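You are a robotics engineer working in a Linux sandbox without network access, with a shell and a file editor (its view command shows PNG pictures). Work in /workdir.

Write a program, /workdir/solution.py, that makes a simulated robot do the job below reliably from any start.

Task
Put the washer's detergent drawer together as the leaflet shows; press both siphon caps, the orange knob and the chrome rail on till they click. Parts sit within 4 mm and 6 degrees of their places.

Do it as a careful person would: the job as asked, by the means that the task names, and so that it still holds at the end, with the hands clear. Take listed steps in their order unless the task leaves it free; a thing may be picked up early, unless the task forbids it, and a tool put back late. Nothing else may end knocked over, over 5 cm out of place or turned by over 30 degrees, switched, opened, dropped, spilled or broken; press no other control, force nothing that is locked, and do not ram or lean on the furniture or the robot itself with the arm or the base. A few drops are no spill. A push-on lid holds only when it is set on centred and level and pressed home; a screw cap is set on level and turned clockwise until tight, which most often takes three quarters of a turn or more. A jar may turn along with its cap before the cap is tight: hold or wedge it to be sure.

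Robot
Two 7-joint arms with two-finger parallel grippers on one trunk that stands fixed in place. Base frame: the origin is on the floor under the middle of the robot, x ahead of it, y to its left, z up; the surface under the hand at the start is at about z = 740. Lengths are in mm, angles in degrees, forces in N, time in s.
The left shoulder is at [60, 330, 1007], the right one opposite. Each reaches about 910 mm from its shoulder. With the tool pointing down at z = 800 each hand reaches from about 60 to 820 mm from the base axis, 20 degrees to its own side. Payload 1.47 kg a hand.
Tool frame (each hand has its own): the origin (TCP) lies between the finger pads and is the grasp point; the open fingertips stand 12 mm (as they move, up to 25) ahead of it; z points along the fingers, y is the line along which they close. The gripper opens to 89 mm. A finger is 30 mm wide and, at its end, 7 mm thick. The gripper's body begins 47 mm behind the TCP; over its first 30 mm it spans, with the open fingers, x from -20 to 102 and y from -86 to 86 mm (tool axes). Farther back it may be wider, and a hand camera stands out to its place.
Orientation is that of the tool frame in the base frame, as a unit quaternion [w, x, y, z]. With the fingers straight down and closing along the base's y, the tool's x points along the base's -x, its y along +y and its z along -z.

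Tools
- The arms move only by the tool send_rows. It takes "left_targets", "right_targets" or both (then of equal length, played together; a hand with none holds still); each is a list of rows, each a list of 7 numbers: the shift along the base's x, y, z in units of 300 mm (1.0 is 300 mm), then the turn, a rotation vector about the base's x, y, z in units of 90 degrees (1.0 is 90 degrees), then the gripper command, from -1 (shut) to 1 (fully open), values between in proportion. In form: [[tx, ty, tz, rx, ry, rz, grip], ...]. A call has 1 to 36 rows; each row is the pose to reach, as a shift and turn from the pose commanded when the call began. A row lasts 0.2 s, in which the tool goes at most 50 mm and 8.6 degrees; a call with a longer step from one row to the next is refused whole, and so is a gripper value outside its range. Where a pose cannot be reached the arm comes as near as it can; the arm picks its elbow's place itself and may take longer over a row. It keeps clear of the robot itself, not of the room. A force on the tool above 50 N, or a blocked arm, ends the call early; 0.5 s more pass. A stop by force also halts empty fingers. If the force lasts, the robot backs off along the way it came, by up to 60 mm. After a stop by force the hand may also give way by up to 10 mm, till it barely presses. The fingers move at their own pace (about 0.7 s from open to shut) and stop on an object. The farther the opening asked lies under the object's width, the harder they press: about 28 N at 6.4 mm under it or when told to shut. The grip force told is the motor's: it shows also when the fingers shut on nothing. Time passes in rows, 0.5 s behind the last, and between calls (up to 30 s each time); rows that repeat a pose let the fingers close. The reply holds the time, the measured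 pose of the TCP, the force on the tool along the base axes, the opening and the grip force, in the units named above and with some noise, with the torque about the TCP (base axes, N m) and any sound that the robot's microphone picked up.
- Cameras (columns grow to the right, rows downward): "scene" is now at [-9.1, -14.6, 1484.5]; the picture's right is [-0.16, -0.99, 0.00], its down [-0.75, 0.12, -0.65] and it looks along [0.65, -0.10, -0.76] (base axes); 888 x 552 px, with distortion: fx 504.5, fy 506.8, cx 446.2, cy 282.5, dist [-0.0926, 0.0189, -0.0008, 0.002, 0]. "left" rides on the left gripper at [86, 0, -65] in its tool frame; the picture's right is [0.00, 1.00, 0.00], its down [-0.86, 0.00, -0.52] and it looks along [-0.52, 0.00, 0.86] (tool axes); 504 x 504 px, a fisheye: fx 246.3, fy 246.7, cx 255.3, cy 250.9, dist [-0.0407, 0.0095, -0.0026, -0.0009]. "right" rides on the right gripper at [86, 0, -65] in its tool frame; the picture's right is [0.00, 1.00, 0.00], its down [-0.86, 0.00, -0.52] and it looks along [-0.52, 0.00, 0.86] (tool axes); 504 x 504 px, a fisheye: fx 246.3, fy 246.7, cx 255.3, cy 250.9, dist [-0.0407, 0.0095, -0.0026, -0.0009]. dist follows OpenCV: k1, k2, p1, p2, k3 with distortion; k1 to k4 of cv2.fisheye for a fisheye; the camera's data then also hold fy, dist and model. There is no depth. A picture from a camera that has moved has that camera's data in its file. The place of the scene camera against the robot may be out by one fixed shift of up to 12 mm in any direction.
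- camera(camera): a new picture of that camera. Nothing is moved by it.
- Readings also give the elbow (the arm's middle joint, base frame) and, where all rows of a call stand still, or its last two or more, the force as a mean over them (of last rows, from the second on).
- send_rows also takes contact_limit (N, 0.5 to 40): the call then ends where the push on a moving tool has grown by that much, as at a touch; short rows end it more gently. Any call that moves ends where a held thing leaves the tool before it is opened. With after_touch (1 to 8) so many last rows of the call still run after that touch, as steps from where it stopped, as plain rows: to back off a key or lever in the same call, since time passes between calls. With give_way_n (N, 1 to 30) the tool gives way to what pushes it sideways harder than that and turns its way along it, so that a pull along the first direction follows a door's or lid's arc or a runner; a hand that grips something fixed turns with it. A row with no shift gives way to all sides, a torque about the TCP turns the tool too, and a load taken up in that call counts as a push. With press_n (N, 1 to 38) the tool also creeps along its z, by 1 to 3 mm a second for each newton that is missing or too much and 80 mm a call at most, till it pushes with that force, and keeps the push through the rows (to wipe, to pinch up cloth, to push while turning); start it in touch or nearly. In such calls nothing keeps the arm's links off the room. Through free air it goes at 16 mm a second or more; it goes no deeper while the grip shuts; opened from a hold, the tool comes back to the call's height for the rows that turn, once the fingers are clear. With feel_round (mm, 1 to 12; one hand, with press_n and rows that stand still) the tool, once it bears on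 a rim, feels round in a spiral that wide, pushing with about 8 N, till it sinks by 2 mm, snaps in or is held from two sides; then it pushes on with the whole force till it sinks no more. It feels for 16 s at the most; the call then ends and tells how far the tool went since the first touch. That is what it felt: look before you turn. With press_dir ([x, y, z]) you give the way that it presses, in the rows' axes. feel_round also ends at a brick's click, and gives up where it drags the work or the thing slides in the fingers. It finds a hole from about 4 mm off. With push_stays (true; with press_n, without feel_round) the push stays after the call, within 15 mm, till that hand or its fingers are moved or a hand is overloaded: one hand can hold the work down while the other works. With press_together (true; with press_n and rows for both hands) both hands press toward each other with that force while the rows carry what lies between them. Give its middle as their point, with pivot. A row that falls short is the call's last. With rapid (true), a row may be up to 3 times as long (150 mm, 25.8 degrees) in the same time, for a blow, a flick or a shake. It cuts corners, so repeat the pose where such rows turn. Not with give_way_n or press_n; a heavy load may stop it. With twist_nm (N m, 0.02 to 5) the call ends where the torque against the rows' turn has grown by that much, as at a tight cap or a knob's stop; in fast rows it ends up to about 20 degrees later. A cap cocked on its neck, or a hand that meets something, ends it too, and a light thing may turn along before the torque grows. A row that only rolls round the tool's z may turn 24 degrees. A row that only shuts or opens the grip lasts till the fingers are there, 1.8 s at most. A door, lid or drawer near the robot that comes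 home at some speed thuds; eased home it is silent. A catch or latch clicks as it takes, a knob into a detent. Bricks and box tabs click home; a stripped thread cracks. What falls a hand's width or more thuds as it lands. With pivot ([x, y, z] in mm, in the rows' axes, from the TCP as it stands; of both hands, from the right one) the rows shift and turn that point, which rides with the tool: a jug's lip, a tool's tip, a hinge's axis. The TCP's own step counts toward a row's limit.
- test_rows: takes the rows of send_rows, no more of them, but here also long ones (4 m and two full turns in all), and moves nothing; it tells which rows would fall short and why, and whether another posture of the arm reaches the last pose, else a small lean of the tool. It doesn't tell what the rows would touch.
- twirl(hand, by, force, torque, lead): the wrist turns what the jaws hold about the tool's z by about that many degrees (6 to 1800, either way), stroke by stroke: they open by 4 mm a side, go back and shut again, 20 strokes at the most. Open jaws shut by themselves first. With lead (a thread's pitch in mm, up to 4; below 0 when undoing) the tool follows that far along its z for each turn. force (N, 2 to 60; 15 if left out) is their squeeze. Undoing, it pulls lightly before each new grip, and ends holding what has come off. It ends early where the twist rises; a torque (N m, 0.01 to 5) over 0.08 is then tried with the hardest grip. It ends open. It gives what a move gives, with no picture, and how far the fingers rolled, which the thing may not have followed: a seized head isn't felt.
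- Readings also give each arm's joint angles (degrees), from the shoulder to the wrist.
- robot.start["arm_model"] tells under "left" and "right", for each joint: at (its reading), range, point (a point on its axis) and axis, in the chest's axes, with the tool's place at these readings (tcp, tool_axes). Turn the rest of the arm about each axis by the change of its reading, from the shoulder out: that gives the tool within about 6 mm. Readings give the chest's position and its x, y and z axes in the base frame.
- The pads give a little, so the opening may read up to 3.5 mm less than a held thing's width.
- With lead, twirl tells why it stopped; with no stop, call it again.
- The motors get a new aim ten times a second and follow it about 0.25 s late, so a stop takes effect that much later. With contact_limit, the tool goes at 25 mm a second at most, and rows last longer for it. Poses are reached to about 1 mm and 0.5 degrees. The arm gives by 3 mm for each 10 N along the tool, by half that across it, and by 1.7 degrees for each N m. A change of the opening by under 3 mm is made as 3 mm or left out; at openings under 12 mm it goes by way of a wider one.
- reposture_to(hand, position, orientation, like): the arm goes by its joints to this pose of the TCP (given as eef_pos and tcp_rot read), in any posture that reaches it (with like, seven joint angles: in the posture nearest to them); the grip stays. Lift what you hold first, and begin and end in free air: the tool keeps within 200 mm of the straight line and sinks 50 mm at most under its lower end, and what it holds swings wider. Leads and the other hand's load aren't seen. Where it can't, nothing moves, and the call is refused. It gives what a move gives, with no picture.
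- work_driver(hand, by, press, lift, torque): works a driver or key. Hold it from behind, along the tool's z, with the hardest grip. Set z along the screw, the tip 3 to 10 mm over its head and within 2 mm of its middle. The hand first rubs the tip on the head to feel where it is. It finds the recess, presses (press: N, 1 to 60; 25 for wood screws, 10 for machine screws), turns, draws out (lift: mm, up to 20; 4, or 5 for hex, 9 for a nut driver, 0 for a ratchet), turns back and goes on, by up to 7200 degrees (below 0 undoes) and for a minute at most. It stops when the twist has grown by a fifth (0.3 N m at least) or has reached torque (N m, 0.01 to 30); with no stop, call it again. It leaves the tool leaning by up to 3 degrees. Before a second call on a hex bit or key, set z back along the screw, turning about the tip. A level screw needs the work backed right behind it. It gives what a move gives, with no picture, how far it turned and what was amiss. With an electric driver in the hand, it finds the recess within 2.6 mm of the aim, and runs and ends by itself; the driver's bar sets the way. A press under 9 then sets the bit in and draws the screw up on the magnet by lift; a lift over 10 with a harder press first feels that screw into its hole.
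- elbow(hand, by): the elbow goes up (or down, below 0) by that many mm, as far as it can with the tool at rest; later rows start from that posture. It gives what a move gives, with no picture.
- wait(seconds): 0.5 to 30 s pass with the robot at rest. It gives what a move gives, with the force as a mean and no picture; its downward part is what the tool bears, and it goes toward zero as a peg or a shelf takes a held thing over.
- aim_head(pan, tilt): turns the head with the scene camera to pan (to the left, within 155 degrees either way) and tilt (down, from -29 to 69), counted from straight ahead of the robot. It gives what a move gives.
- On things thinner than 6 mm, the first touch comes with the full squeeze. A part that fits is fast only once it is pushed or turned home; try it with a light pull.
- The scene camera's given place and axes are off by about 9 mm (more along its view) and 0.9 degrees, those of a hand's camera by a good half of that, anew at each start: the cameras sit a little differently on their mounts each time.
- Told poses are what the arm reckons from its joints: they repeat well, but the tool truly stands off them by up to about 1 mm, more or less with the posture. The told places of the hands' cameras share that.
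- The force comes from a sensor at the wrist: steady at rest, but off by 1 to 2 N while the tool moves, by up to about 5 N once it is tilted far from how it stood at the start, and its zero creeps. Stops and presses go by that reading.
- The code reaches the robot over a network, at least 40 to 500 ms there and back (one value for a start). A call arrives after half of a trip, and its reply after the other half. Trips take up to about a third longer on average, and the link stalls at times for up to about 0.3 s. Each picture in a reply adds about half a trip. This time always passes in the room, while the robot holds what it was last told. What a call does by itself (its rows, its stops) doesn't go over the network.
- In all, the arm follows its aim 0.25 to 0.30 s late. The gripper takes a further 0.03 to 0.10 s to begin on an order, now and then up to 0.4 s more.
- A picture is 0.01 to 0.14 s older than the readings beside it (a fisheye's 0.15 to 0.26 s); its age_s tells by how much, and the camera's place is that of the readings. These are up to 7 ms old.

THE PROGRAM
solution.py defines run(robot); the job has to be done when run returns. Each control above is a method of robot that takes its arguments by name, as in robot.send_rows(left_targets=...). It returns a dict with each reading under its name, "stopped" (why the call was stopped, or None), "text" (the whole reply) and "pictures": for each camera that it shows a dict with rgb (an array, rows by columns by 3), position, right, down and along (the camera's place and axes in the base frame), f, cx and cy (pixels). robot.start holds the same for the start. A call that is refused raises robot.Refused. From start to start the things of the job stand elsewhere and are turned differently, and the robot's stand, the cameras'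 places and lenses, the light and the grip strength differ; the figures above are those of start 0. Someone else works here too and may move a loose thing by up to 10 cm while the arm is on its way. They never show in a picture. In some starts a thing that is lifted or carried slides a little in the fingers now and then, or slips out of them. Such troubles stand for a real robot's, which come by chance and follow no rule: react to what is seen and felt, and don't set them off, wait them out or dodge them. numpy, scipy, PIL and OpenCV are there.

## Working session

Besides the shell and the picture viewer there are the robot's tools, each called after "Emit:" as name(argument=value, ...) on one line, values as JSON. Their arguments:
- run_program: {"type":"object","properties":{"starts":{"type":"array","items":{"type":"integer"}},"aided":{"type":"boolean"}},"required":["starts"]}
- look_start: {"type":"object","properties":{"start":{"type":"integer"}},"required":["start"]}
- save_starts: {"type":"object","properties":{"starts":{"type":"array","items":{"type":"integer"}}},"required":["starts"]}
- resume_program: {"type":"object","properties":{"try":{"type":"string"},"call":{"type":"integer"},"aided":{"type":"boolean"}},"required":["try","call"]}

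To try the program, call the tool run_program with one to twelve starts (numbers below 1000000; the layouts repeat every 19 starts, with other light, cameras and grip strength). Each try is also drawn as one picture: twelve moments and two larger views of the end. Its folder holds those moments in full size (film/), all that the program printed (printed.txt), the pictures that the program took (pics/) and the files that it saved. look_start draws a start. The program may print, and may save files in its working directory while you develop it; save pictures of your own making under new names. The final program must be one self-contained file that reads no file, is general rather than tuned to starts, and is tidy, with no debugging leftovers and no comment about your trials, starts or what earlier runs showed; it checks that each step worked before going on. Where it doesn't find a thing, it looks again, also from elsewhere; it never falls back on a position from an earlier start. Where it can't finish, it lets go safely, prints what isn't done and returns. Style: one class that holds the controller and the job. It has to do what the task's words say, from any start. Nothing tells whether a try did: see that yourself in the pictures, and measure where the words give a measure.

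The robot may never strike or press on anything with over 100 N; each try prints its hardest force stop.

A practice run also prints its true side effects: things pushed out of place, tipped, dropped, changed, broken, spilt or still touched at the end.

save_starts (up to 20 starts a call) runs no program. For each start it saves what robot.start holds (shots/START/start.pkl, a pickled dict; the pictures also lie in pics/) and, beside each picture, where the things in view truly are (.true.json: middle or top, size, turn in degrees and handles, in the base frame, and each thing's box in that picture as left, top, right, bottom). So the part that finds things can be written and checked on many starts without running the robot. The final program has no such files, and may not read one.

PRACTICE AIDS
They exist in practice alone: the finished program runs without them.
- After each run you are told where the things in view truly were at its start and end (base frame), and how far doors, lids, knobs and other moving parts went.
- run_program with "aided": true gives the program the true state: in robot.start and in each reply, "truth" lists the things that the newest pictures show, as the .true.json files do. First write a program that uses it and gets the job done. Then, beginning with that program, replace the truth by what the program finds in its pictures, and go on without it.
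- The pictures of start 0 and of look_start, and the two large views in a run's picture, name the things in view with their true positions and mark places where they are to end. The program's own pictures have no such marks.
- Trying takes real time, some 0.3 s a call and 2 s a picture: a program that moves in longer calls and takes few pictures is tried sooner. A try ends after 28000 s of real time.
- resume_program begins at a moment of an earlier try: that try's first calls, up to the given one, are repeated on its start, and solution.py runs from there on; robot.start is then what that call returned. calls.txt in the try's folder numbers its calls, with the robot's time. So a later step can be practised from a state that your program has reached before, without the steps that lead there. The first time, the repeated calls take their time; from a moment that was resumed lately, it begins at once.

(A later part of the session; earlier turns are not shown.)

```bash
cd /workdir && cat src/1_geom.py src/3_hand.py
```

```text
"""Assembles the washer's detergent drawer in the order of its leaflet.

The drawer shell is first set down where both hands reach it. Each part is then found by fitting
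a model of its outline to the pictures, picked up, measured against the shell by both hand cameras,
lowered into its place by touch, pressed home where it snaps on, and checked.

Lengths are in mm, angles in degrees, poses are 4 x 4 matrices. A part's own frame has its origin
in the middle of its underside, with the axes of the shell: x right, y to the back, z up.
"""
import re
from collections import namedtuple
from contextlib import suppress
from functools import cache
from itertools import product

import cv2
import numpy as np
from scipy.spatial import ConvexHull
from scipy.spatial.transform import Rotation

# ---------------------------------------------------------------- poses

X, Y, Z = np.eye(3)


def frame(position=(0, 0, 0), axes=np.eye(3)):
    pose = np.eye(4)
    pose[:3, :3], pose[:3, 3] = axes, position
    return pose


def spin(vector):
    return Rotation.from_rotvec(np.asarray(vector, float), degrees=True).as_matrix()


def spin_vector(axes):
    return Rotation.from_matrix(axes[:3, :3]).as_rotvec(degrees=True)


def level(x, y, z, yaw=0.0):
    return frame((x, y, z), spin(Z * yaw))


def shifted(pose, shift):
    return frame(pose[:3, 3] + shift, pose[:3, :3])


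def moved(pose, points):
    return np.asarray(points, float) @ pose[:3, :3].T + pose[:3, 3]


def nudged(pose, step, centre):
    """The pose shifted by step[:3] and turned by step[3:6] about centre, all in base axes."""
    turn = spin(step[3:6])
    return frame(turn @ (pose[:3, 3] - centre) + centre + step[:3], turn @ pose[:3, :3])


def unit(vector):
    return vector / (np.linalg.norm(vector, axis=-1, keepdims=True) + 1e-12)


def wrap(angle):
    return (angle + 180) % 360 - 180


def bearing(vector):
    return np.degrees(np.arctan2(vector[1], vector[0]))


def angle_between(a, b):
    return np.degrees(np.arccos(np.clip(unit(a) @ unit(b), -1, 1)))


def turn_onto(a, b):
    """The rotation vector that takes the direction a onto b."""
    return unit(np.cross(a, b)) * angle_between(a, b)


inverse = np.linalg.inv
length = np.linalg.norm

# ---------------------------------------------------------------- shapes: unions of convex solids

Shape = namedtuple("Shape", "solids planes corners centre points tangents face_a face_b")


def box(xs, ys, zs, bevel=0.0):
    corners = np.array(list(product(xs, ys, zs)), float)
    inward = bevel * np.sign(corners.mean(0) - corners)
    return np.vstack([corners + inward * keep for keep in 1 - np.eye(3)]) if bevel else corners


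def lathe(profile, step=12):
    angles = np.radians(np.arange(0, 360, step))
    return np.array([(r * np.cos(a), r * np.sin(a), z) for r, z in profile for a in angles])


def rounded(half_x, half_y, radius, profile):
    ring = lathe([(radius - inset, z) for inset, z in profile], step=30)
    return np.vstack([np.abs(ring) * [sx, sy, 1] + [sx * (half_x - radius), sy * (half_y - radius), 0]
                      for sx, sy in product((1, -1), (1, -1))])


def planes_of(solid):
    return np.unique(ConvexHull(solid).equations.round(5), axis=0)


def planes_at(pose, planes):
    to_own = inverse(pose)
    return [faces @ to_own for faces in planes]


def clearance(points, planes):
    """For each point, about how far it lies outside the nearest solid."""
    return np.min([(points @ faces[:, :3].T + faces[:, 3]).max(1) for faces in planes], axis=0)


def shape(*solids, spacing=2.0):
    """Samples the outer edges of the solids, with the normals of the two faces at each."""
    planes = [planes_of(solid) for solid in solids]
    samples = []
    for solid in solids:
        hull = ConvexHull(solid)
        for i, neighbours in enumerate(hull.neighbors):
            for k, j in enumerate(neighbours):
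                a, b = hull.equations[[i, j], :3]
                if j > i and a @ b < 0.9999:
                    start, end = solid[np.delete(hull.simplices[i], k)]
                    count = max(1, round(length(end - start) / spacing))
                    samples += [(start + (end - start) * (n + 0.5) / count, unit(end - start), a, b)
                                for n in range(count)]
    points, tangents, a, b = np.array(samples).transpose(1, 0, 2)
    outer = (clearance(points + 0.4 * a - 0.2 * b, planes) > 0) & (clearance(points + 0.4 * b - 0.2 * a, planes) > 0)
    corners = np.vstack(solids)
    centre = (corners.min(0) + corners.max(0)) / 2
    return Shape(solids, planes, corners, centre, points[outer], tangents[outer], a[outer], b[outer])


def slide_plate(half):
    return shape(box((-half, half), (-1.75, 1.75), (0, 45)), box((-12.8, 12.8), (-5.9, 5.9), (45, 61.2), 1))


CAP = shape(lathe([(9.4, 0), (9.4, 29)]), lathe([(9.4, 29), (13.4, 35), (13.4, 52.5), (12, 54)]))
TRAY_PARTS = shape(box((-125, 125), (-120, 120), (0, 4)),
                   *[box((-125, 125), (side * 115, side * 120), (0, 10.5)) for side in (1, -1)],
                   *[box((side * 120, side * 125), (-120, 120), (0, 10.5)) for side in (1, -1)])
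TRAY = shape(box((-124.5, 124.5), (-119.5, 119.5), (0, 10.5)), spacing=6)._replace(
    solids=TRAY_PARTS.solids, planes=TRAY_PARTS.planes)
SHAPES = {
    "shell": shape(
        box((-80, 80), (-100, -97.5), (0, 50)), box((-80, 80), (97.5, 100), (0, 50)),
        *[box((x - 1.25, x + 1.25), (-97.5, 97.5), (0, 50)) for x in (-78.75, -20.25, 26.75, 78.75)],
        box((-19, 25.5), (-8.5, -6), (0, 50)), box((28, 77.5), (-32.5, -30), (0, 30)),
        box((-77.5, -21.5), (56, 97.5), (47.5, 50)), box((-75, 75), (-118, -100), (0, 2.5)),
        box((-57, -43), (-107, -100), (2.5, 44)), box((43, 57), (-107, -100), (2.5, 44)), spacing=3),
    "left tray": TRAY,
    "right tray": TRAY,
    "blue cap": CAP,
    "pink cap": CAP,
    "gate": slide_plate(26.6),
    "divider": slide_plate(23.7),
    "insert": shape(rounded(23.1, 30, 5, [(1.2, 0), (0, 5), (0, 58)])),
    "cover": shape(box((-21, 21), (-43, 43), (0, 9)), box((-24.3, 24.3), (-46, 46), (9, 11.4)),
                   box((-7, 7), (-15, 15), (11.4, 25), 1)),
    "knob": shape(lathe([(12, 0), (12, 13.8), (10, 16)])),
    "panel": shape(box((-94.7, 94.7), (-6.3, 6.3), (0, 68.5)), box((-39, 39), (-3, 3), (68.5, 75.7)),
                   box((-62, -38), (6.3, 14.5), (0, 46)), box((38, 62), (6.3, 14.5), (0, 46)), spacing=3),
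    "rail": shape(box((-54.2, 54.2), (-10.4, 10.4), (0, 13.8))),
}


# ---------------------------------------------------------------- the hands

HANDS = ("left", "right")
SIDE = {"left": 1, "right": -1}
OTHER = {"left": "right", "right": "left"}
SHOULDER = {hand: np.array([60, 330 * SIDE[hand], 1007]) for hand in HANDS}
PARKED = {hand: np.array([420.0, 380 * SIDE[hand], 1000]) for hand in HANDS}
OPEN = 89.0
REACH = 642.0  # from the shoulder to the wrist
TWIST = 125.0  # the wrist's turn to either side
HOVER = 55.0  # from here the last look is taken before a grasp
DOWN = np.diag([1.0, -1.0, -1.0])
CAMERA = frame((86, 0, -65), spin(Y * -31.2) @ spin(Z * 90))


def tool_axes(heading=0.0, pitch=0.0, roll=0.0):
    """Fingers down with the camera toward the heading; pitch leans them toward the camera's side."""
    return spin(Z * heading) @ spin(X * roll) @ spin(Y * -pitch) @ DOWN


def looking_at(point, distance, heading=0.0, pitch=0.0):
    """The tool pose that has the point in the middle of the hand's picture."""
    axes = tool_axes(heading, pitch)
    return frame(point - axes @ moved(CAMERA, Z * distance), axes)


def fingertip(gap):
    """How far the fingers end ahead of the TCP at this opening."""
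    return np.interp(gap, (0, 12, 26, 46, 70, 89), (24.3, 25.2, 25.0, 23.3, 18.6, 12.2))


def gripper_solids(gap):
    tip, inner = fingertip(gap), gap / 2
    finger = [box((-15, 15), (inner, inner + 7), (tip - 11, tip)),
              box((-15, 15), (inner, inner + 12.5), (tip - 40, tip - 11)),
              np.vstack([box((-13, 13), (inner, inner + 42), (tip - 40,)), box((-13, 13), (6, 50), (-50,))])]
    return finger + [solid * [1, -1, 1] for solid in finger] + [box((-27, 27), (-50, 50), (-200, -46))]


@cache
def gripper(gap):
    return shape(*gripper_solids(gap), box((62, 104), (-16, 16), (-90, -47)), box((-45, 62), (-45, 45), (-280, -100)),
                 spacing=4)


def stretch(hand, pose):
    """The least distance from the shoulder at which the wrist can stand for this tool pose."""
    x, y, z = moved(inverse(pose), SHOULDER[hand])
    return np.hypot(np.hypot(x, y) - 76, z + 247)


def overlooking(hand, point, distance, heading=0.0):
    """The steepest view of the point for which the arm is neither stretched nor folded."""
    poses = [looking_at(point, distance, heading, pitch) for pitch in (31, 20, 40, 10, 0, 50)]
    return min(poses, key=lambda pose: max(abs(stretch(hand, pose) - 460), 160))


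def inward(hand, pose):
    return unit((SHOULDER[hand] - pose[:3, 3]) * [1, 1, 0])


def posture(pose, ahead=0.0):
    """Place, heading and lean of the tool, with the heading within half a turn of ahead."""
    upright = pose[:3, :3] @ DOWN
    heading = 2 * bearing(Rotation.from_matrix(upright).as_quat()[[3, 2]])
    return np.r_[pose[:3, 3], ahead + wrap(heading - ahead), spin_vector(spin(Z * -heading) @ upright)[:2]]


def path(hand, start, end, pace):
    """Poses at most pace mm apart that set off and arrive gently and spare the wrist its dead zone."""
    ahead = bearing((start + end)[:3, 3] / 2 - SHOULDER[hand])
    first, last = posture(start, ahead), posture(end, ahead)
    change = last - first
    rows = max(length(change[:3]) / pace, length(change[3:]) / 7.5)
    count = int(rows) + (3 if rows > 1 and pace > 10 else 1)
    speeds = np.minimum(np.minimum(np.arange(count) + 1, count - np.arange(count)) / 2.5, 1) if pace > 10 else np.ones(count)
    steps = first + np.outer(np.cumsum(speeds) / speeds.sum(), change)
    return [frame(step[:3], spin(Z * step[3]) @ spin([*step[4:], 0]) @ DOWN) for step in steps]


# ---------------------------------------------------------------- the parts, in the order of the leaflet

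# tray: on which side it is supplied. supplied: how it is turned there (None: it is round).
# seat: its place in the shell. entry: the height at which its underside hangs clear of the shell.
# early: how far above its seat it may be let go. top: where it is pressed.
# grips: (cost, middle, closing direction, width). rests: the turns in which it can lie, the usual one first.
Part = namedtuple("Part", "tray supplied seat entry early top snaps grips rests")
Grasp = namedtuple("Grasp", "cost tool width held direct opening", defaults=(0,))
Hold = namedtuple("Hold", "hand name pose width")


def cap(x):
    return Part("left", None, (x, 60, 12), 56, 12, (0, 0, 54.3), True,
                [(0, (0, 0, 44), Y, 26), (20, (0, 0, 13), Y, 19), (30, (0, 0, 27), Z, 54)], (Y * 86, Y * 0, Y * 180))


def plate(x, y):
    return Part("left", -90, (x, y, 4), 57, 16, (0, 0, 62), False,
                [(0, (0, 0, 53), Y, 12), (12, (0, 0, 56), X, 26)], (X * 0, X * 85))


PARTS = {
    "blue cap": cap(3.2),
    "pink cap": cap(52.6),
    "gate": plate(-49.5, -5),
    "divider": plate(52.7, 12),
    "insert": Part("right", -90, (52.7, -65, 4), 57, 16, (0, 29, 58), False,
                   [(0, (0, 0, 54), Y, 60), (5, (0, 0, 54), X, 46)], (X * 0, X * 90, Y * 90)),
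    "cover": Part("right", 0, (3.2, -53, 42), 58, 2, (0, 0, 25), False,
                  [(0, (0, 0, 19), Y, 30), (5, (0, 0, 19), X, 14)], (X * 0,)),
    "knob": Part("left", None, (-49.5, 76.5, 50), 65, 2, (0, 0, 16.3), True,
                 [(0, (0, 0, 10), unit(Y - X), 24)], (X * 0, X * 90)),
    "panel": Part("right", -90, (0, -116, 4), 56, 16, (0, 0, 77), False,
                  [(0, (0, 0, 63), Y, 13.5), (0, (-68, 0, 34.5), Z, 69), (0, (68, 0, 34.5), Z, 69)],
                  (X * 0, X * 90, X * -90)),
    "rail": Part("right", -90, (0, -116, 74), 88, 0, (0, 0, 15), True, [(0, (0, 0, 8), Y, 22)], (X * 0,)),
}


def resting(name, turn):
    """The part turned so, with its middle over the origin and its lowest point on the level plane."""
    model, pose = SHAPES[name], frame(axes=spin(turn))
    pose = shifted(pose, -moved(pose, model.centre))
    return shifted(pose, -Z * moved(pose, model.corners)[:, 2].min())


def both_ways(name, pose):
    """The pose and, for the panel, its half turn, which only the clips and the ridge tell apart from it."""
    return [pose] + [nudged(pose, np.r_[0, 0, 0, Z * 180], moved(pose, Z * 34.25))] * (name == "panel")


def equivalents(name, pose):
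    """The poses that the part may be taken to have, given that it looks the same in them."""
    part, standing = PARTS[name], abs(pose[2, 2]) > 0.8
    if name == "panel":
        turns = [0]
    elif part.supplied is not None:
        turns = [180 * (abs(wrap(bearing(pose[:3, 0]) - part.supplied)) > 90)] if standing else [0, 180]
    elif standing:
        turns = range(0, 360, 20)
    else:
        turns = [bearing(pose[2, :2]) - bearing(part.grips[0][2]) + turn for turn in (90, -90)]
    return [pose @ level(0, 0, 0, turn) for turn in turns]


def twist(hand, tool):
    """How far the hand's camera is turned from pointing away from the shoulder."""
    ahead = bearing(tool[:3, 3] - SHOULDER[hand])
    return posture(tool, ahead)[3] - ahead


def placeable(held):
    """Whether the wrist can hold a part upright over the shell, given its pose in the tool frame."""
    return held[2, 2] < -0.68 and abs(posture(inverse(held))[3]) < 100


def passable(hand, held):
    """Whether the hand has the part by its top and bottom, the top toward the other hand."""
    return held[1, 2] * SIDE[hand] > 0.9


def grasps(name, hand, pose, now):
    """Every way of taking the part that the arm reaches, the easiest from its present pose first."""
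    found = []
    rolls = (0, 3, -3, 6, -6, 9, -9) + ((20, -20) if SHAPES[name] is CAP else ())
    for part, (cost, middle, closing, width), side in product(equivalents(name, pose), PARTS[name].grips, (1, -1)):
        middle, across = moved(part, middle), side * part[:3, :3] @ closing
        slant = np.degrees(np.arcsin(np.clip(across[2], -1, 1)))
        heading = bearing(across) + 90
        turn = abs(wrap(heading - bearing(middle - SHOULDER[hand])))
        if abs(slant) > 30 or turn > TWIST:
            continue
        for pitch, roll in product((0, 12, -12, 24, -24, 45, 55), rolls):
            axes = tool_axes(heading, pitch, roll - slant)
            squared = nudged(part, np.r_[0, 0, 0, turn_onto(across, axes[:, 1])], middle)
            tool = frame(middle + axes @ (pitch / 8, 0, -fingertip(width)), axes)
            near, far = sorted(stretch(hand, tool @ frame(Z * -back)) for back in (0, HOVER))
            if far > REACH or pitch > 30 and (far > 450 or turn > 100):
                continue
            held = inverse(tool) @ squared
            effort = cost + 0.5 * abs(pitch) + 5 * min(abs(roll), 10) + 0.05 * turn + 0.5 * max(200 - near, 0)
            effort += 0.05 * length(spin_vector(tool @ inverse(now)))
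            options = [(effort + (250 if name == "panel" and passable(hand, held) else 300), False)] * (pitch < 30)
            if placeable(held):
                facing, *lean = posture(inverse(held))[3:]
                options.append((effort + 0.1 * abs(facing) + 0.7 * length(lean), True))
            found += [Grasp(total + 3 * (9 - depth), tool @ frame(Z * depth), width, shifted(held, Z * -depth), direct)
                      for (total, direct), depth in product(options, (9, 6, 3))]
    return sorted(found, key=lambda grasp: grasp.cost)
```

```bash
cd /workdir && cat src/2_vision.py
```

```text
# ---------------------------------------------------------------- pictures

View = namedtuple("View", "rgb pose lens fisheye white blockers")
Match = namedtuple("Match", "points pixels across weights sides")
Fit = namedtuple("Fit", "pose score matches")

# Colours as log chroma (red against blue, green against both), counted from the shell's white.
OPPONENTS = unit(np.array([[1, 0, -1], [-1, 2, -1]]))
WOOD = np.array([0.27, 0.03])
COLOURS = {"blue cap": (-0.67, 0.04), "pink cap": (0.20, -0.37), "gate": (-0.68, 0.38), "divider": (0.90, 0.37),
           "insert": (-0.06, 0.44), "cover": (-0.73, 0.06), "knob": (0.86, 0.11)}


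def project(view, points):
    local = (np.asarray(points, float) - view.pose[:3, 3]) @ view.pose[:3, :3]
    fx, fy, cx, cy, *k = view.lens
    x, y, z = np.moveaxis(local, -1, 0)
    if view.fisheye:
        radius = np.hypot(x, y) + 1e-9
        t = np.arctan2(radius, z)
        scale = t * np.polyval([*k[3::-1], 1], t * t) / radius
        u, v = x * scale, y * scale
    else:
        x, y = x / np.maximum(z, 1), y / np.maximum(z, 1)
        r2 = x * x + y * y
        scale = np.polyval([k[4], k[1], k[0], 1], r2)
        u = x * scale + 2 * k[2] * x * y + k[3] * (r2 + 2 * x * x)
        v = y * scale + 2 * k[3] * x * y + k[2] * (r2 + 2 * y * y)
    return np.stack([fx * u + cx, fy * v + cy], -1)


def on_height(view, pixel, height):
    """Where the pixel's ray meets the level plane of that height; None if it points away."""
    fx, fy, cx, cy, *k = view.lens
    matrix = np.array([[fx, 0, cx], [0, fy, cy], [0, 0, 1]])
    undistort = cv2.fisheye.undistortPoints if view.fisheye else cv2.undistortPoints
    ray = view.pose[:3, :3] @ np.append(undistort(np.array([[pixel]], float), matrix, np.array(k)), 1)
    return view.pose[:3, 3] + ray * (height - view.pose[2, 3]) / ray[2] if unit(ray)[2] < -0.1 else None


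def in_picture(view, pixels):
    size = np.array(view.rgb.shape[1::-1])
    inside = ((pixels > 6) & (pixels < size - 6)).all(-1)
    return inside & (length(pixels - view.lens[2:4], axis=-1) < 250) if view.fisheye else inside


def sample(image, pixels):
    pixels = np.clip(pixels, -9, 9999).astype(np.float32)
    return cv2.remap(image, pixels[..., 0], pixels[..., 1], cv2.INTER_CUBIC, borderMode=cv2.BORDER_REPLICATE)


def chroma(rgb):
    return np.log(np.maximum(rgb, 0) + np.float32(8)) @ OPPONENTS.T


def likeness(rgb, white, colour):
    """0 to 1: how much the pixels look like that colour."""
    colour = np.asarray(colour)
    tint = chroma(rgb) - chroma(white)
    along = tint @ colour / (colour @ colour)
    across = np.abs(tint @ [-colour[1], colour[0]]) / (colour @ colour)
    least, spread = (0.5, 0.13) if angle_between(colour, WOOD) < 30 else (0.25, 0.25)
    return (np.clip((along - least) / 0.25, 0, 1) * np.clip(2 - across / (spread * np.maximum(along, 0.5)), 0, 1)
            * np.clip((rgb.max(-1) - 15) / 15, 0, 1))


def hidden(eye, points, planes):
    """Which points lie behind one of the solids, seen from the eye."""
    blocked = np.zeros(len(points), bool)
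    for faces in planes:
        start = faces[:, :3] @ eye + faces[:, 3] + 0.1
        slope = (points - eye) @ faces[:, :3].T + 1e-9
        cross = -start / slope
        blocked |= np.where(slope < 0, cross, 0).max(1) < np.minimum(np.where(slope > 0, cross, 1).min(1), 1)
    return blocked


def outline_mask(view, solids, size=None, corner=(0, 0)):
    mask = np.zeros(size or view.rgb.shape[:2], np.uint8)
    for solid in solids:
        if (moved(inverse(view.pose), solid)[:, 2] > 1).all():
            pixels = np.clip((project(view, solid) - corner) * 8, -3e4, 3e4).astype(np.int32)
            cv2.fillConvexPoly(mask, cv2.convexHull(pixels), 1, shift=3)
    return mask


def pixels_of(name, pose, view):
    return view.rgb[outline_mask(view, [moved(pose, solid) for solid in SHAPES[name].solids]) > 0]


def white_share(pixels, white):
    pale = (length(chroma(pixels) - chroma(white), axis=1) < 0.13) & (pixels.mean(1) > 0.65 * white.mean())
    return pale.sum() / (len(pixels) + 1)


def side_of(directions):
    """0 to 3: toward which of the four level sides each direction points most."""
    return np.round(np.arctan2(directions[:, 1], directions[:, 0]) / (np.pi / 2)).astype(int) % 4


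def find_edges(name, pose, view, reach, others):
    """Looks up to reach pixels across each visible edge of the model for its edge in the picture.

    Returns the model's points, the pixels found, the directions across, and a weight for each.
    """
    model = SHAPES[name]
    eye = moved(inverse(pose), view.pose[:3, 3])
    sees_a, sees_b = (((eye - model.points) * face).sum(1) > 0 for face in (model.face_a, model.face_b))
    outward = model.face_a + model.face_b
    if name == "shell":
        use = (model.face_a[:, 2] > 0.9) | (model.face_b[:, 2] > 0.9)
        outward = outward * [1, 1, 0]
    elif name in COLOURS or model is TRAY:
        use = sees_a != sees_b
        ray = unit(model.points[use] - eye)
        aside = unit(outward[use] - ray * (outward[use] * ray).sum(1, keepdims=True))
        use[use] = ~hidden(eye, eye + 3 * (model.points[use] + 1.5 * aside - eye), model.planes)
    else:
        use = sees_a | sees_b
    own = model.points[use]
    points = moved(pose, own)
    pixels = project(view, points)
    seen = in_picture(view, pixels)
    seen &= ~hidden(view.pose[:3, 3], points, planes_at(pose, model.planes) + others + view.blockers)
    if not seen.any():
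        return Match(own[:0], pixels[:0], pixels[:0], np.zeros(0), np.zeros(0, int))
    own, pixels = own[seen], pixels[seen]
    across = unit(project(view, moved(pose, own + 0.1 * model.tangents[use][seen])) - pixels) @ [[0, 1], [-1, 0]]
    out = project(view, moved(pose, own + 0.1 * outward[use][seen])) - pixels
    across *= np.where((across * out).sum(1) < 0, -1, 1)[:, None]
    offsets = np.arange(-reach - 2, reach + 2.1, 0.5)
    line = pixels[:, None] + offsets[:, None] * across[:, None]
    along = across[:, None] @ [[0, 1], [-1, 0]]
    image = view.rgb.astype(np.float32)
    profile = sum(sample(image, line + side * along) for side in (-1, 0, 1)) / 3
    step = profile[:, 3:-5] - profile[:, 5:-3]
    favour = 1.0
    if name in COLOURS:
        hue, behind = unit(np.exp((chroma(view.white) + COLOURS[name]) @ OPPONENTS)), unit(profile[:, 8:] + 8)
        strength = 1.5 * (step * unit(hue - behind * (behind @ hue)[..., None])).sum(2)
        like = likeness(profile, view.white, COLOURS[name])
        favour = np.clip(2 * (np.maximum(like[:, :-8], like[:, 1:-7]) - like[:, 8:]), 0, 1)
    elif name == "shell":
        strength = step[..., 2]
    else:
        strength = -step.mean(2) if model is TRAY else length(step, axis=2) / 3 ** 0.5
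    strength = np.maximum(strength, 0)
    offsets = offsets[4:-4]
    peak = np.zeros_like(strength, bool)
    peak[:, 1:-1] = (strength[:, 1:-1] >= strength[:, :-2]) & (strength[:, 1:-1] > strength[:, 2:])
    merit = peak * favour * strength / (strength + 12)
    best = np.argmax(merit * np.exp(-0.7 * (offsets / reach) ** 2), 1).clip(1, len(offsets) - 2)
    index = np.arange(len(best))
    before, top, after = (strength[index, best + k] for k in (-1, 0, 1))
    found = offsets[best] + np.clip(0.25 * (before - after) / np.minimum(before - 2 * top + after, -1e-3), -0.25, 0.25)
    return Match(own, pixels + found[:, None] * across, across, np.clip(2.5 * merit[index, best] - 0.4, 0, 1),
                 side_of(outward[use][seen]))


def misses(view, pose, match):
    """How far each edge point of the model lies from its match, in pixels (from close by, in 0.7 mm)."""
    points = moved(pose, match.points)
    coarseness = np.minimum(length(points - view.pose[:3, 3], axis=1) / view.lens[0] / 0.7, 1)
    return ((project(view, points) - match.pixels) * match.across).sum(1) * coarseness


def solve(residuals, start, spread, weights, scale):
    """Robust least squares; spread is how far each unknown is expected to lie from zero."""
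    x = np.array(start, float)
    for _ in range(4):
        now = residuals(x)
        slopes = np.array([(residuals(x + 0.01 * e) - now) / 0.01 for e in np.eye(len(x))])
        weighted = slopes * weights / (1 + (now / scale) ** 2)
        x -= np.linalg.solve(weighted @ slopes.T + np.diag(spread ** -2.0), weighted @ now + x / spread ** 2)
    return x


def fit(name, guess, views, spread, others=(), reaches=(8, 5, 3, 2, 2), axes=np.eye(3)):
    """Moves the model onto its edges in the views; spread counts along and about the given axes.

    The score is the share of the visible edges, overall and side by side, found where the model has them.
    """
    centre = moved(guess, SHAPES[name].centre)

    def pose_at(step):
        return nudged(guess, np.r_[axes @ step[:3], axes @ step[3:]], centre)

    def residuals(step):
        pose = pose_at(step)
        return np.concatenate([misses(view, pose, match) for view, match in zip(views, matches)])

    x = np.zeros(6)
    for reach in reaches:
        matches = [find_edges(name, pose_at(x), view, reach, list(others)) for view in views]
        weights = np.concatenate([match.weights for match in matches])
        if len(weights) < 12:
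            return Fit(guess, 0.0, matches)
        x = solve(residuals, x, np.array(spread, float), weights, max(0.6, reach / 3))
    found, sides = weights * (np.abs(residuals(x)) < 1), np.concatenate([match.sides for match in matches])
    shares = np.bincount(sides, found, 4) / (np.bincount(sides, minlength=4) + 1)
    return Fit(pose_at(x), (found.mean() + shares.mean()) / 2, matches)


def best_fit(fits):
    return max(fits, key=lambda found: found.score, default=Fit(None, 0.0, []))


def from_above(view, centre, half, height, cell):
    """The picture as a map of the plane at that height (rows along x), its valid part, and its points."""
    xs, ys = (c + np.arange(-h, h, cell) for c, h in zip(centre, half))
    points = np.dstack([*np.meshgrid(xs, ys, indexing="ij"), np.full((len(xs), len(ys)), height)])
    pixels = project(view, points)
    return sample(view.rgb.astype(np.float32), pixels), in_picture(view, pixels), points


def outline_guesses(name, rest, view, centre, half, count, known=()):
    """Poses at which the top edges of a thing, resting so, best match the edges outside the known solids."""
    model = SHAPES[name]
    cell = {"shell": 2.5, "panel": 2.0, "rail": 1.5}.get(name, 4.0)
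    points, a, b = moved(rest, model.points), model.face_a @ rest[:3, :3].T, model.face_b @ rest[:3, :3].T
    top = (a[:, 2] > 0.9) | (b[:, 2] > 0.9)
    heights, counts = np.unique(points[top, 2].round(), return_counts=True)
    height = heights[counts.argmax()]
    top &= np.abs(points[:, 2] - height) < 1
    if model is TRAY:
        top &= (points * (a + b))[:, :2].sum(1) > 0
    spots, outward = points[top, :2] @ [1, 1j], unit((a + b)[top, :2]) @ [1, 1j]
    sides = side_of((a + b)[top])
    radius = int(np.abs(spots).max() / cell) + 2
    image, valid, grid = from_above(view, centre, np.add(half, radius * cell), height, cell)
    eye = view.pose[:3, 3]
    covered = hidden(eye, eye + 2 * (grid.reshape(-1, 3) - eye), [*known, *view.blockers]).reshape(valid.shape)
    valid &= cv2.dilate(np.uint8(covered), np.ones((5, 5))) == 0
    image = cv2.GaussianBlur(np.log(np.maximum(image[..., 0 if model is TRAY else 2], 0) + 20), (0, 0), 0.8)
    slope = (cv2.Sobel(image, -1, 0, 1) + 1j * cv2.Sobel(image, -1, 1, 0)) * valid
    slope /= np.abs(slope) + (0.25 if name == "rail" else 0.8)
    if name == "rail":
        slope, power = slope ** 2, 2
    else:
        slope, power = slope if model is TRAY else -slope, 1
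    field = np.dstack([slope.real, slope.imag]).astype(np.float32)
    guesses = []
    for yaw in np.arange(0, 360 if name == "shell" else 180, 3.0):
        turn = np.exp(1j * np.radians(yaw))
        cells, sign = spots * turn / cell + radius * (1 + 1j), (outward * turn) ** power
        patterns = np.zeros((4, 2 * radius + 1, 2 * radius + 1, 2), np.float32)
        for dx, dy in product((0, 1), (0, 1)):
            i, j = cells.real.astype(int) + dx, cells.imag.astype(int) + dy
            share = sign * (1 - np.abs(cells.real - i)) * (1 - np.abs(cells.imag - j)) / np.bincount(sides)[sides]
            np.add.at(patterns, (sides, i, j), np.c_[share.real, share.imag])
        scores = sum(np.sqrt(cv2.matchTemplate(field, pattern, cv2.TM_CCORR).clip(0)) for pattern in patterns)
        for _ in range(2):
            _, score, _, (j, i) = cv2.minMaxLoc(scores)
            guesses.append((score, level(*grid[i + radius, j + radius, :2], 0, yaw) @ rest))
            cv2.circle(scores, (j, i), int(20 / cell), -1e9, -1)
    chosen = []
    for _, pose in sorted(guesses, key=lambda guess: -guess[0]):
        if len(chosen) < count and all(length(pose[:3, 3] - other[:3, 3]) > 12
                                       or length(spin_vector(pose @ inverse(other))) > 15 for other in chosen):
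            chosen.append(pose)
    return chosen


def colour_guesses(name, rests, view, floor, known):
    """The resting poses whose outlines best cover a patch of the part's colour.

    floor(point) gives the height of what a thing there rests on; known are solids to leave out.
    """
    model = SHAPES[name]
    mask = (likeness(cv2.GaussianBlur(view.rgb, (0, 0), 0.7), view.white, COLOURS[name]) > 0.5).astype(np.uint8)
    mask = cv2.morphologyEx(mask * (1 - outline_mask(view, known)), cv2.MORPH_CLOSE, np.ones((3, 3)))
    count, labels, stats, middles = cv2.connectedComponentsWithStats(mask)
    guesses = []
    for label in range(1, count):
        x, y, w, h, area = stats[label]
        spot = on_height(view, middles[label], floor(view.pose[:3, 3]) + 15) if area > 25 else None
        if spot is None:
            continue
        cell = length(spot - view.pose[:3, 3]) / view.lens[0]
        if not 0.45 < np.hypot(w, h) * cell / np.ptp(model.corners, axis=0).max() < 2.2:
            continue
        pad = max(w, h) // 2
        patch = np.pad(labels[y:y + h, x:x + w] == label, pad)
        corner = np.array([x - pad, y - pad])
        tried = []
        for rest, yaw in product(rests, range(0, 360, 15)):
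            pose, aim = level(0, 0, floor(spot), yaw) @ rest, middles[label]
            for _ in range(2):
                middle = moved(pose, model.centre)
                target = on_height(view, aim, middle[2])
                pose = shifted(pose, (spot if target is None else target) - middle)
                drawn = outline_mask(view, [moved(pose, solid) for solid in model.solids], patch.shape, corner)
                moments = cv2.moments(drawn)
                aim = aim + middles[label] - corner - np.divide([moments["m10"], moments["m01"]], moments["m00"] + 1e-9)
            tried.append(((drawn & patch).sum() / (drawn | patch).sum(), pose))
        guesses += sorted(tried, key=lambda guess: -guess[0])[:3 * len(rests)]
    return [pose for overlap, pose in sorted(guesses, key=lambda guess: -guess[0]) if overlap > 0.45][:4 * len(rests)]
```

```bash
cd /workdir && sed -n 1,360p src/4_job.py
```

```text
# ---------------------------------------------------------------- the job

TABLE = 740.0  # roughly; its height is taken by touch
CLEAR = 96.0  # above the table: everything on it is lower than this
CROSS_WALL = np.array([3.25, -7.25, 30.0])  # the shell is carried by this point
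WALL_JOINT = np.array([-20.25, -7.25, 50.0])  # and its height is felt here
NUDGES = ((0, 0), (0, -0.9), (0, 0.9), (1.2, 0), (-1.2, 0))  # tried in turn where a part does not go in
PLAUSIBLE, SURE = 0.55, 0.75  # scores of a fit
ATTEMPTS = 6  # at one step
ROUNDS = 2  # through the leaflet


class Setback(Exception):
    """A step did not go as planned."""


class DrawerAssembly:
    def __init__(self, robot):
        self.robot, self.reading = robot, robot.start
        self.opening = dict.fromkeys(HANDS, OPEN)
        self.mount = dict.fromkeys(("scene", *HANDS), np.eye(4))  # how each camera is off its told place
        self.white = dict.fromkeys(("scene", *HANDS))  # the shell's colour in each camera
        self.table = TABLE
        self.bench = None  # the place on the table to work at
        self.at = {}  # where each thing was last seen
        self.held = None
        self.fitted = []  # the parts in the shell
        self.home = set()  # those of them that were felt to sit right
        self.fallen = set()
        self.missed = []  # tool poses at which a grasp came to nothing
        self.clicked = False

    # ------------------------------------------------------------ moving

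    def tool(self, hand):
        axes = Rotation.from_quat(np.roll(self.reading[f"{hand}_tcp_rot"], -1)).as_matrix()
        return frame(self.reading[f"{hand}_eef_pos"], axes)

    def gap(self, hand):
        return self.reading[f"{hand}_finger_gap"]

    def holding(self, hand):
        return self.held is not None and self.held.hand == hand

    def held_pose(self):
        return self.tool(self.held.hand) @ self.held.pose

    def send(self, hand, poses, **options):
        """Plays the poses, listening for a click and minding that the held part is still there."""
        start, grip = self.tool(hand), 2 * self.opening[hand] / OPEN - 1
        rows = [np.r_[(pose - start)[:3, 3] / 300, spin_vector(pose @ inverse(start)) / 90, grip].tolist()
                for pose in poses]
        self.reading = self.robot.send_rows(**{f"{hand}_targets": rows}, **options)
        self.clicked |= bool(re.search(r"heard:.*(snap|click)", self.reading["text"]))
        if self.held and (self.gap(self.held.hand) < self.held.width - 6 or "left the tool" in self.reading["text"]):
            name, pose, self.held = self.held.name, self.held_pose(), None
            self.at[name] = self.settled(name, pose)
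            self.fallen.add(name)
            raise Setback(f"the {name} slipped out of the fingers")

    def move(self, hand, goal, gap=None, pace=45):
        """Goes to the goal through free air."""
        if gap is not None:
            self.opening[hand] = gap
        poses = path(hand, self.tool(hand), goal, pace)
        if len(poses) > 22:
            self.move(hand, poses[len(poses) // 2], pace=pace)
            return self.move(hand, goal, pace=pace)
        self.send(hand, poses + [goal])
        if self.reading["stopped"]:
            raise Setback(self.reading["stopped"])
        tool = self.tool(hand)
        if length((goal - tool)[:3, 3]) > 15 or length(spin_vector(goal @ inverse(tool))) > 5:
            raise Setback(f"the {hand} hand does not reach that far")

    def touch(self, hand, shift, force, pace=2):
        """Goes slowly by that shift, or until the tool is pushed; returns whether it was."""
        start = self.tool(hand)
        count = int(min(length(shift) / pace + 1, 36))
        self.send(hand, [shifted(start, shift * (n + 1) / count) for n in range(count)], contact_limit=force)
        return bool(self.reading["stopped"])

    def grip(self, hand, gap):
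        self.opening[hand] = float(np.clip(gap, 0, OPEN))
        self.send(hand, [self.tool(hand)] * 2)

    def above(self, hand, pose):
        """The pose, raised till the hand and its load pass over everything, and kept within reach."""
        corners = [gripper(26).corners, gripper(round(self.opening[hand])).corners]
        if self.holding(hand):
            corners.append(moved(self.held.pose, SHAPES[self.held.name].corners))
        pose = shifted(pose, Z * max(self.table + CLEAR - moved(pose, np.vstack(corners))[:, 2].min(), 0))
        return shifted(pose, inward(hand, pose) * max(stretch(hand, pose) - REACH + 10, 0))

    def rise(self, hand):
        goal = self.above(hand, self.tool(hand))
        if goal[2, 3] > self.tool(hand)[2, 3] + 3:
            self.move(hand, goal, pace=25)

    def travel(self, hand, goal, gap=None):
        """Goes up, across and down to the goal. The tool turns upright, as a far lean would flip the wrist."""
        self.rise(hand)
        ends = self.tool(hand), goal
        headings = [posture(pose)[3] for pose in ends]
        for pose, heading in zip(ends, headings):
            if pose[2, 0] > 0.5 and abs(headings[1] - headings[0]) > 30:
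                self.move(hand, self.above(hand, frame(pose[:3, 3], tool_axes(heading))), gap)
        over = self.above(hand, goal)
        self.move(hand, over, gap)
        if over[2, 3] > goal[2, 3]:
            self.move(hand, goal, pace=20)

    def park(self, hand):
        if length(self.tool(hand)[:3, 3] - PARKED[hand]) > 20:
            self.travel(hand, frame(PARKED[hand], DOWN))

    def reset_arm(self, hand):
        """Takes the arm to its waiting place, in a posture with every joint far from its ends."""
        for _ in range(3):
            with suppress(self.robot.Refused):
                tool = self.tool(hand)
                if length(tool[:3, 3] - PARKED[hand]) > 150 or tool[2, 3] < self.table + 200:
                    self.send(hand, path(hand, tool, frame(PARKED[hand], tool[:3, :3]), 45))
                self.reading = self.robot.reposture_to(hand=hand, position=PARKED[hand].tolist(),
                                                       orientation=[0, 1, 0, 0], like=[0, 0, 0, 115, 0, 65, 0])
                return
            # No way was found from a wound-up posture: unwind the wrist and stand the tool upright first.
            unwind = SIDE[hand] * np.clip(self.reading[f"{hand}_joint angles"][6], -80, 80)
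            self.send(hand, path(hand, self.tool(hand), self.tool(hand) @ level(0, 0, 0, unwind), 45))
            self.send(hand, path(hand, self.tool(hand), frame(PARKED[hand], DOWN), 45))

    def hand_for(self, point):
        """The hand on the point's side; the other one is taken out of its way."""
        hand = "left" if point[1] > 0 else "right"
        if (point[1] - self.tool(OTHER[hand])[1, 3]) * SIDE[hand] < 230:
            self.park(OTHER[hand])
        return hand

    def hand_near(self, name):
        return min(HANDS, key=lambda hand: length((self.tool(hand)[:3, 3] - self.middle(name))[:2]))

    # ------------------------------------------------------------ what is where

    def planes(self, *without):
        return [faces for name, pose in self.at.items() if name not in without and SHAPES[name] is not TRAY
                for faces in planes_at(pose, SHAPES[name].planes)]

    def solids(self, names):
        return [moved(self.at[name], solid) for name in names for solid in SHAPES[name].solids]

    def middle(self, name):
        return moved(self.at[name], SHAPES[name].centre)

    def seat(self, name):
        return self.at["shell"] @ frame(PARTS[name].seat)

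    def missing(self):
        return [name for name in PARTS if name not in self.home]

    def tips_at(self, point):
        """The tool pose, square to the shell, with the shut fingertips at that point of it."""
        return self.at["shell"] @ frame(point + Z * fingertip(0), DOWN)

    def set_shell(self, pose):
        self.at["shell"] = level(*pose[:2, 3], self.table, bearing(pose[:3, 0]))
        self.at.update({name: self.seat(name) for name in self.fitted})

    def floor(self, point):
        """The height of the tray or table under the point."""
        on_tray = any((np.abs(moved(inverse(self.at[f"{side} tray"]), point)[:2]) < (125, 120)).all() for side in HANDS)
        return self.table + 4 * on_tray

    def settled(self, name, pose):
        """The pose, lowered or raised till the part touches the tray or table."""
        corners = moved(pose, SHAPES[name].corners)
        return shifted(pose, Z * (self.floor(corners.mean(0)) - corners[:, 2].min()))

    def room(self, pose, gap, names):
        """How far the gripper stays from the table and from these things."""
        hand = gripper(round(gap))
        points = moved(pose, hand.points)
        least = points[:, 2].min() - self.table
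        for name in names:
            model, place = SHAPES[name], self.at[name]
            own = moved(inverse(place), points)
            near = ((own > model.corners.min(0) - 8) & (own < model.corners.max(0) + 8)).all(1)
            if near.any():
                least = min(least, clearance(own[near], model.planes).min(),
                            clearance(moved(inverse(pose) @ place, model.points), hand.planes).min())
        return least

    # ------------------------------------------------------------ looking

    def picture(self, camera):
        shot = self.robot.camera(camera=camera)["pictures"][camera]
        axes = Rotation.from_matrix(np.array([shot["right"], shot["down"], shot["along"]]).T).as_matrix()
        lens = np.array([shot["f"], shot["fy"], shot["cx"], shot["cy"], *shot["dist"]])
        blockers = [planes_of(moved(self.tool(hand), solid)) for hand in HANDS
                    for solid in gripper_solids(self.gap(hand))]
        return View(np.ascontiguousarray(shot["rgb"]), frame(shot["position"], axes) @ self.mount[camera], lens,
                    camera != "scene", self.white[camera], blockers)

    def find_large(self, name, view, centre, half):
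        """The best fit for the shell or a tray within that stretch of the table."""
        spread = (12, 12, 12, 1, 1, 5) if name == "shell" else (10, 10, 1, 0.3, 0.3, 5)
        guesses = outline_guesses(name, level(0, 0, self.table), view, centre[:2], half, 3)
        found = best_fit(fit(name, guess, [view], spread) for guess in guesses)
        ray = found.pose[:3, 3] + 30 * Z - view.pose[:3, 3]
        place = found.pose[:3, 3] + ray * (self.table - found.pose[2, 3]) / ray[2]
        return found._replace(pose=level(*place, bearing(found.pose[:3, 0])))

    def survey(self):
        """Finds the shell with the head's camera, and returns the picture."""
        for pan, tilt in ((0, 52), (15, 46), (-15, 46)):
            self.reading = self.robot.aim_head(pan=pan, tilt=tilt)
            view = self.picture("scene")
            found = self.find_large("shell", view, (530, 0), (290, 320))
            if found.score > 0.45:
                self.set_shell(found.pose)
                return view
        raise Setback("the shell is not to be seen")

    def find_shell(self, hand):
        """Finds the shell from close above, and returns the picture; asks the head's camera if it is gone."""
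        for _ in range(2):
            self.travel(hand, overlooking(hand, moved(self.at["shell"], Z * 50), 230), gap=OPEN)
            view = self.picture(hand)
            found = self.find_large("shell", view, self.at["shell"][:3, 3], (125, 125))
            if found.score > 0.6:
                self.set_shell(found.pose)
                return view
            self.park(hand)
            self.survey()
        raise Setback("the shell is not where it seemed to be")

    def refit_shell(self, views, covers=()):
        """Brings the shell's place up to date from these pictures."""
        found = fit("shell", self.at["shell"], views, (5, 5, 0.5, 0.2, 0.2, 2), [*self.planes("shell"), *covers])
        if found.score < 0.5:
            raise Setback("the shell has been moved")
        self.set_shell(found.pose)

    def guesses(self, name, view, centre, turns):
        """Rough poses for a loose part that rests in one of these turns."""
        rests = [resting(name, turn) for turn in turns]
        if name in COLOURS:
            return colour_guesses(name, rests, view, self.floor, self.solids(self.fitted))
        known = [planes_of(solid) for solid in self.solids(["shell", *self.fitted])]
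        if name == "rail":
            known += [faces for side in HANDS for faces in planes_at(self.at[f"{side} tray"], TRAY.planes[1:])]
        return [pose for rest in rests for pose in outline_guesses(
            name, shifted(rest, Z * self.floor(centre)), view, centre[:2], (130, 130), 3, known)]

    def locate(self, name, view, centre, thorough):
        """The best fit for a loose part: where it was, else resting as usual, else resting in any way."""
        if name in self.fallen:
            spread = (8, 8, 3, 5, 5, 10)
        else:
            spread = (8, 8, 0.7, 3, 3, 10) if SHAPES[name] is CAP else (8, 8, 0.3, 0.2, 0.2, 10)
        rests, others = PARTS[name].rests, self.planes(name)

        def fits(guesses):
            found = (fit(name, pose, [view], spread, others) for guess in guesses for pose in both_ways(name, guess))
            return [one for one in found
                    if name != "panel" or white_share(pixels_of(name, one.pose, view), view.white) > 0.7]

        last = [self.at[name]] if name in self.at else []
        found = best_fit(fits(last if name in self.fallen else [self.settled(name, pose) for pose in last]))
        for turns in (rests[:1], rests[1:]) if thorough else (rests[:1],):
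            if found.score < (0.85 if name in self.fallen else 0.7):
                found = best_fit([found, *fits(self.guesses(name, view, centre, turns))])
        return found

    def observe(self, hand, centre, wanted):
        """Takes a picture and notes the loose things near the centre; returns how well the wanted part is seen."""
        view = self.picture(hand)
        tray = f"{hand} tray"
        found = best_fit(fit(tray, self.at[tray] @ level(0, 0, 0, turn), [view], (15, 15, 0.3, 0.2, 0.2, 5),
                             reaches=(25, 12, 6, 3, 2)) for turn in (0, 90))
        if found.score > 0.5:
            self.at[tray] = found.pose
        seen = 0.0
        for name, part in PARTS.items():
            near = length((self.middle(name) - centre)[:2]) < 200 if name in self.at else part.tray == hand
            if name == wanted or near and name not in (*self.fitted, "rail"):
                found = self.locate(name, view, centre, name == wanted)
                if found.score > PLAUSIBLE:
                    self.at[name] = found.pose
                    seen = found.score if name == wanted else seen
        return seen

    def look_for(self, name, centre, heading):
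        hand = self.hand_for(centre)
        self.travel(hand, overlooking(hand, centre, 270, heading), gap=OPEN)
        return self.observe(hand, centre, name)

    def search(self, name):
        """Looks for the part where it should be, from three sides, and then all over the table.

        A doubtful find counts only if it is seen in the same place from another side.
        """
        likely = self.middle(name) if name in self.at else self.at[f"{PARTS[name].tray} tray"][:3, 3]
        sweep = sorted((self.bench + (x, y, 0) for x, y in product((-20, 150, 320), range(-540, 400, 180))),
                       key=lambda spot: length(spot - likely))
        for centre, heading in [(likely, 0), (likely, 35), (likely, -35), *((spot, 0) for spot in sweep)]:
            seen = self.look_for(name, centre, heading)
            if 0 < seen < SURE:
                place = self.middle(name)
                seen = self.look_for(name, place - 40 * X, 0 if heading else 35)
                if seen and length(self.middle(name) - place) < 6:
                    return
            if seen >= SURE:
                return
        raise Setback(f"the {name} is not to be seen")

    def find_in_hand(self, views):
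        """Measures how the held part sits in the fingers, where it may have slid or swung."""
        hand, name, held, _ = self.held
        tool, found = self.tool(hand), best_fit([])
        for slide, swing in product((0, 9), (0, 12, -12)):
            if found.score < 0.7:
                for guess in both_ways(name, tool @ nudged(held, np.r_[Z * slide, Y * swing], Z * 15)):
                    other = fit(name, guess, views, (4, 1, 4, 1, 3, 1), self.planes(), axes=tool[:3, :3])
                    found = other if other.score > found.score + 0.05 else found
        if found.score < 0.35:
            self.put_down()
            raise Setback(f"the {name} is not to be made out in the hand")
        self.held = self.held._replace(pose=inverse(tool) @ found.pose)

    # ------------------------------------------------------------ getting ready

    def look_around(self):
        """Finds the shell, the trays, and a bare stretch of table within easy reach of both hands."""
        for hand in HANDS:
            self.reset_arm(hand)
        view = self.survey()
        for side in HANDS:
            self.at[f"{side} tray"] = self.find_large(f"{side} tray", view, (620, 260 * SIDE[side]), (200, 200)).pose
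        image, valid, grid = from_above(view, (450, 0), (300, 500), self.table, 5)
        shell = cv2.dilate(outline_mask(view, [moved(self.at["shell"], SHAPES["shell"].corners)]), np.ones((9, 9)))
        white = np.median(pixels_of("shell", self.at["shell"], view), axis=0)
        bare = valid & (length(chroma(image) - chroma(white) - WOOD, axis=-1) < 0.17)
        taken = cv2.blur(np.float32(~bare & (sample(shell, project(view, grid)) == 0)), (65, 49))
        self.bench = grid.reshape(-1, 3)[np.argmin(3000 * taken + length(grid[..., :2] - (440, 0), axis=-1))]

    def bring_shell(self):
        """Sets the shell down at the place of work, its front toward the right hand."""
        hand = self.hand_for(self.middle("shell"))
        for _ in range(3):
            view = self.find_shell(hand)
            shell = self.at["shell"]
            if length((shell[:3, 3] - self.bench)[:2]) < 30 and abs(bearing(shell[:3, 0])) < 10:
                return
            self.travel(hand, self.tips_at(CROSS_WALL + Z * 45), gap=24)
            self.align(hand, [view, self.picture(hand)])
            self.move(hand, self.tips_at(CROSS_WALL + Z * 36), pace=20)
            if self.touch(hand, Z * -36, 6, pace=4):
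                raise Setback("the fingers landed on the shell")
            self.grip(hand, 0)
            goal = shifted(level(*self.bench) @ inverse(self.at["shell"]) @ self.tool(hand), Z * 35)
```

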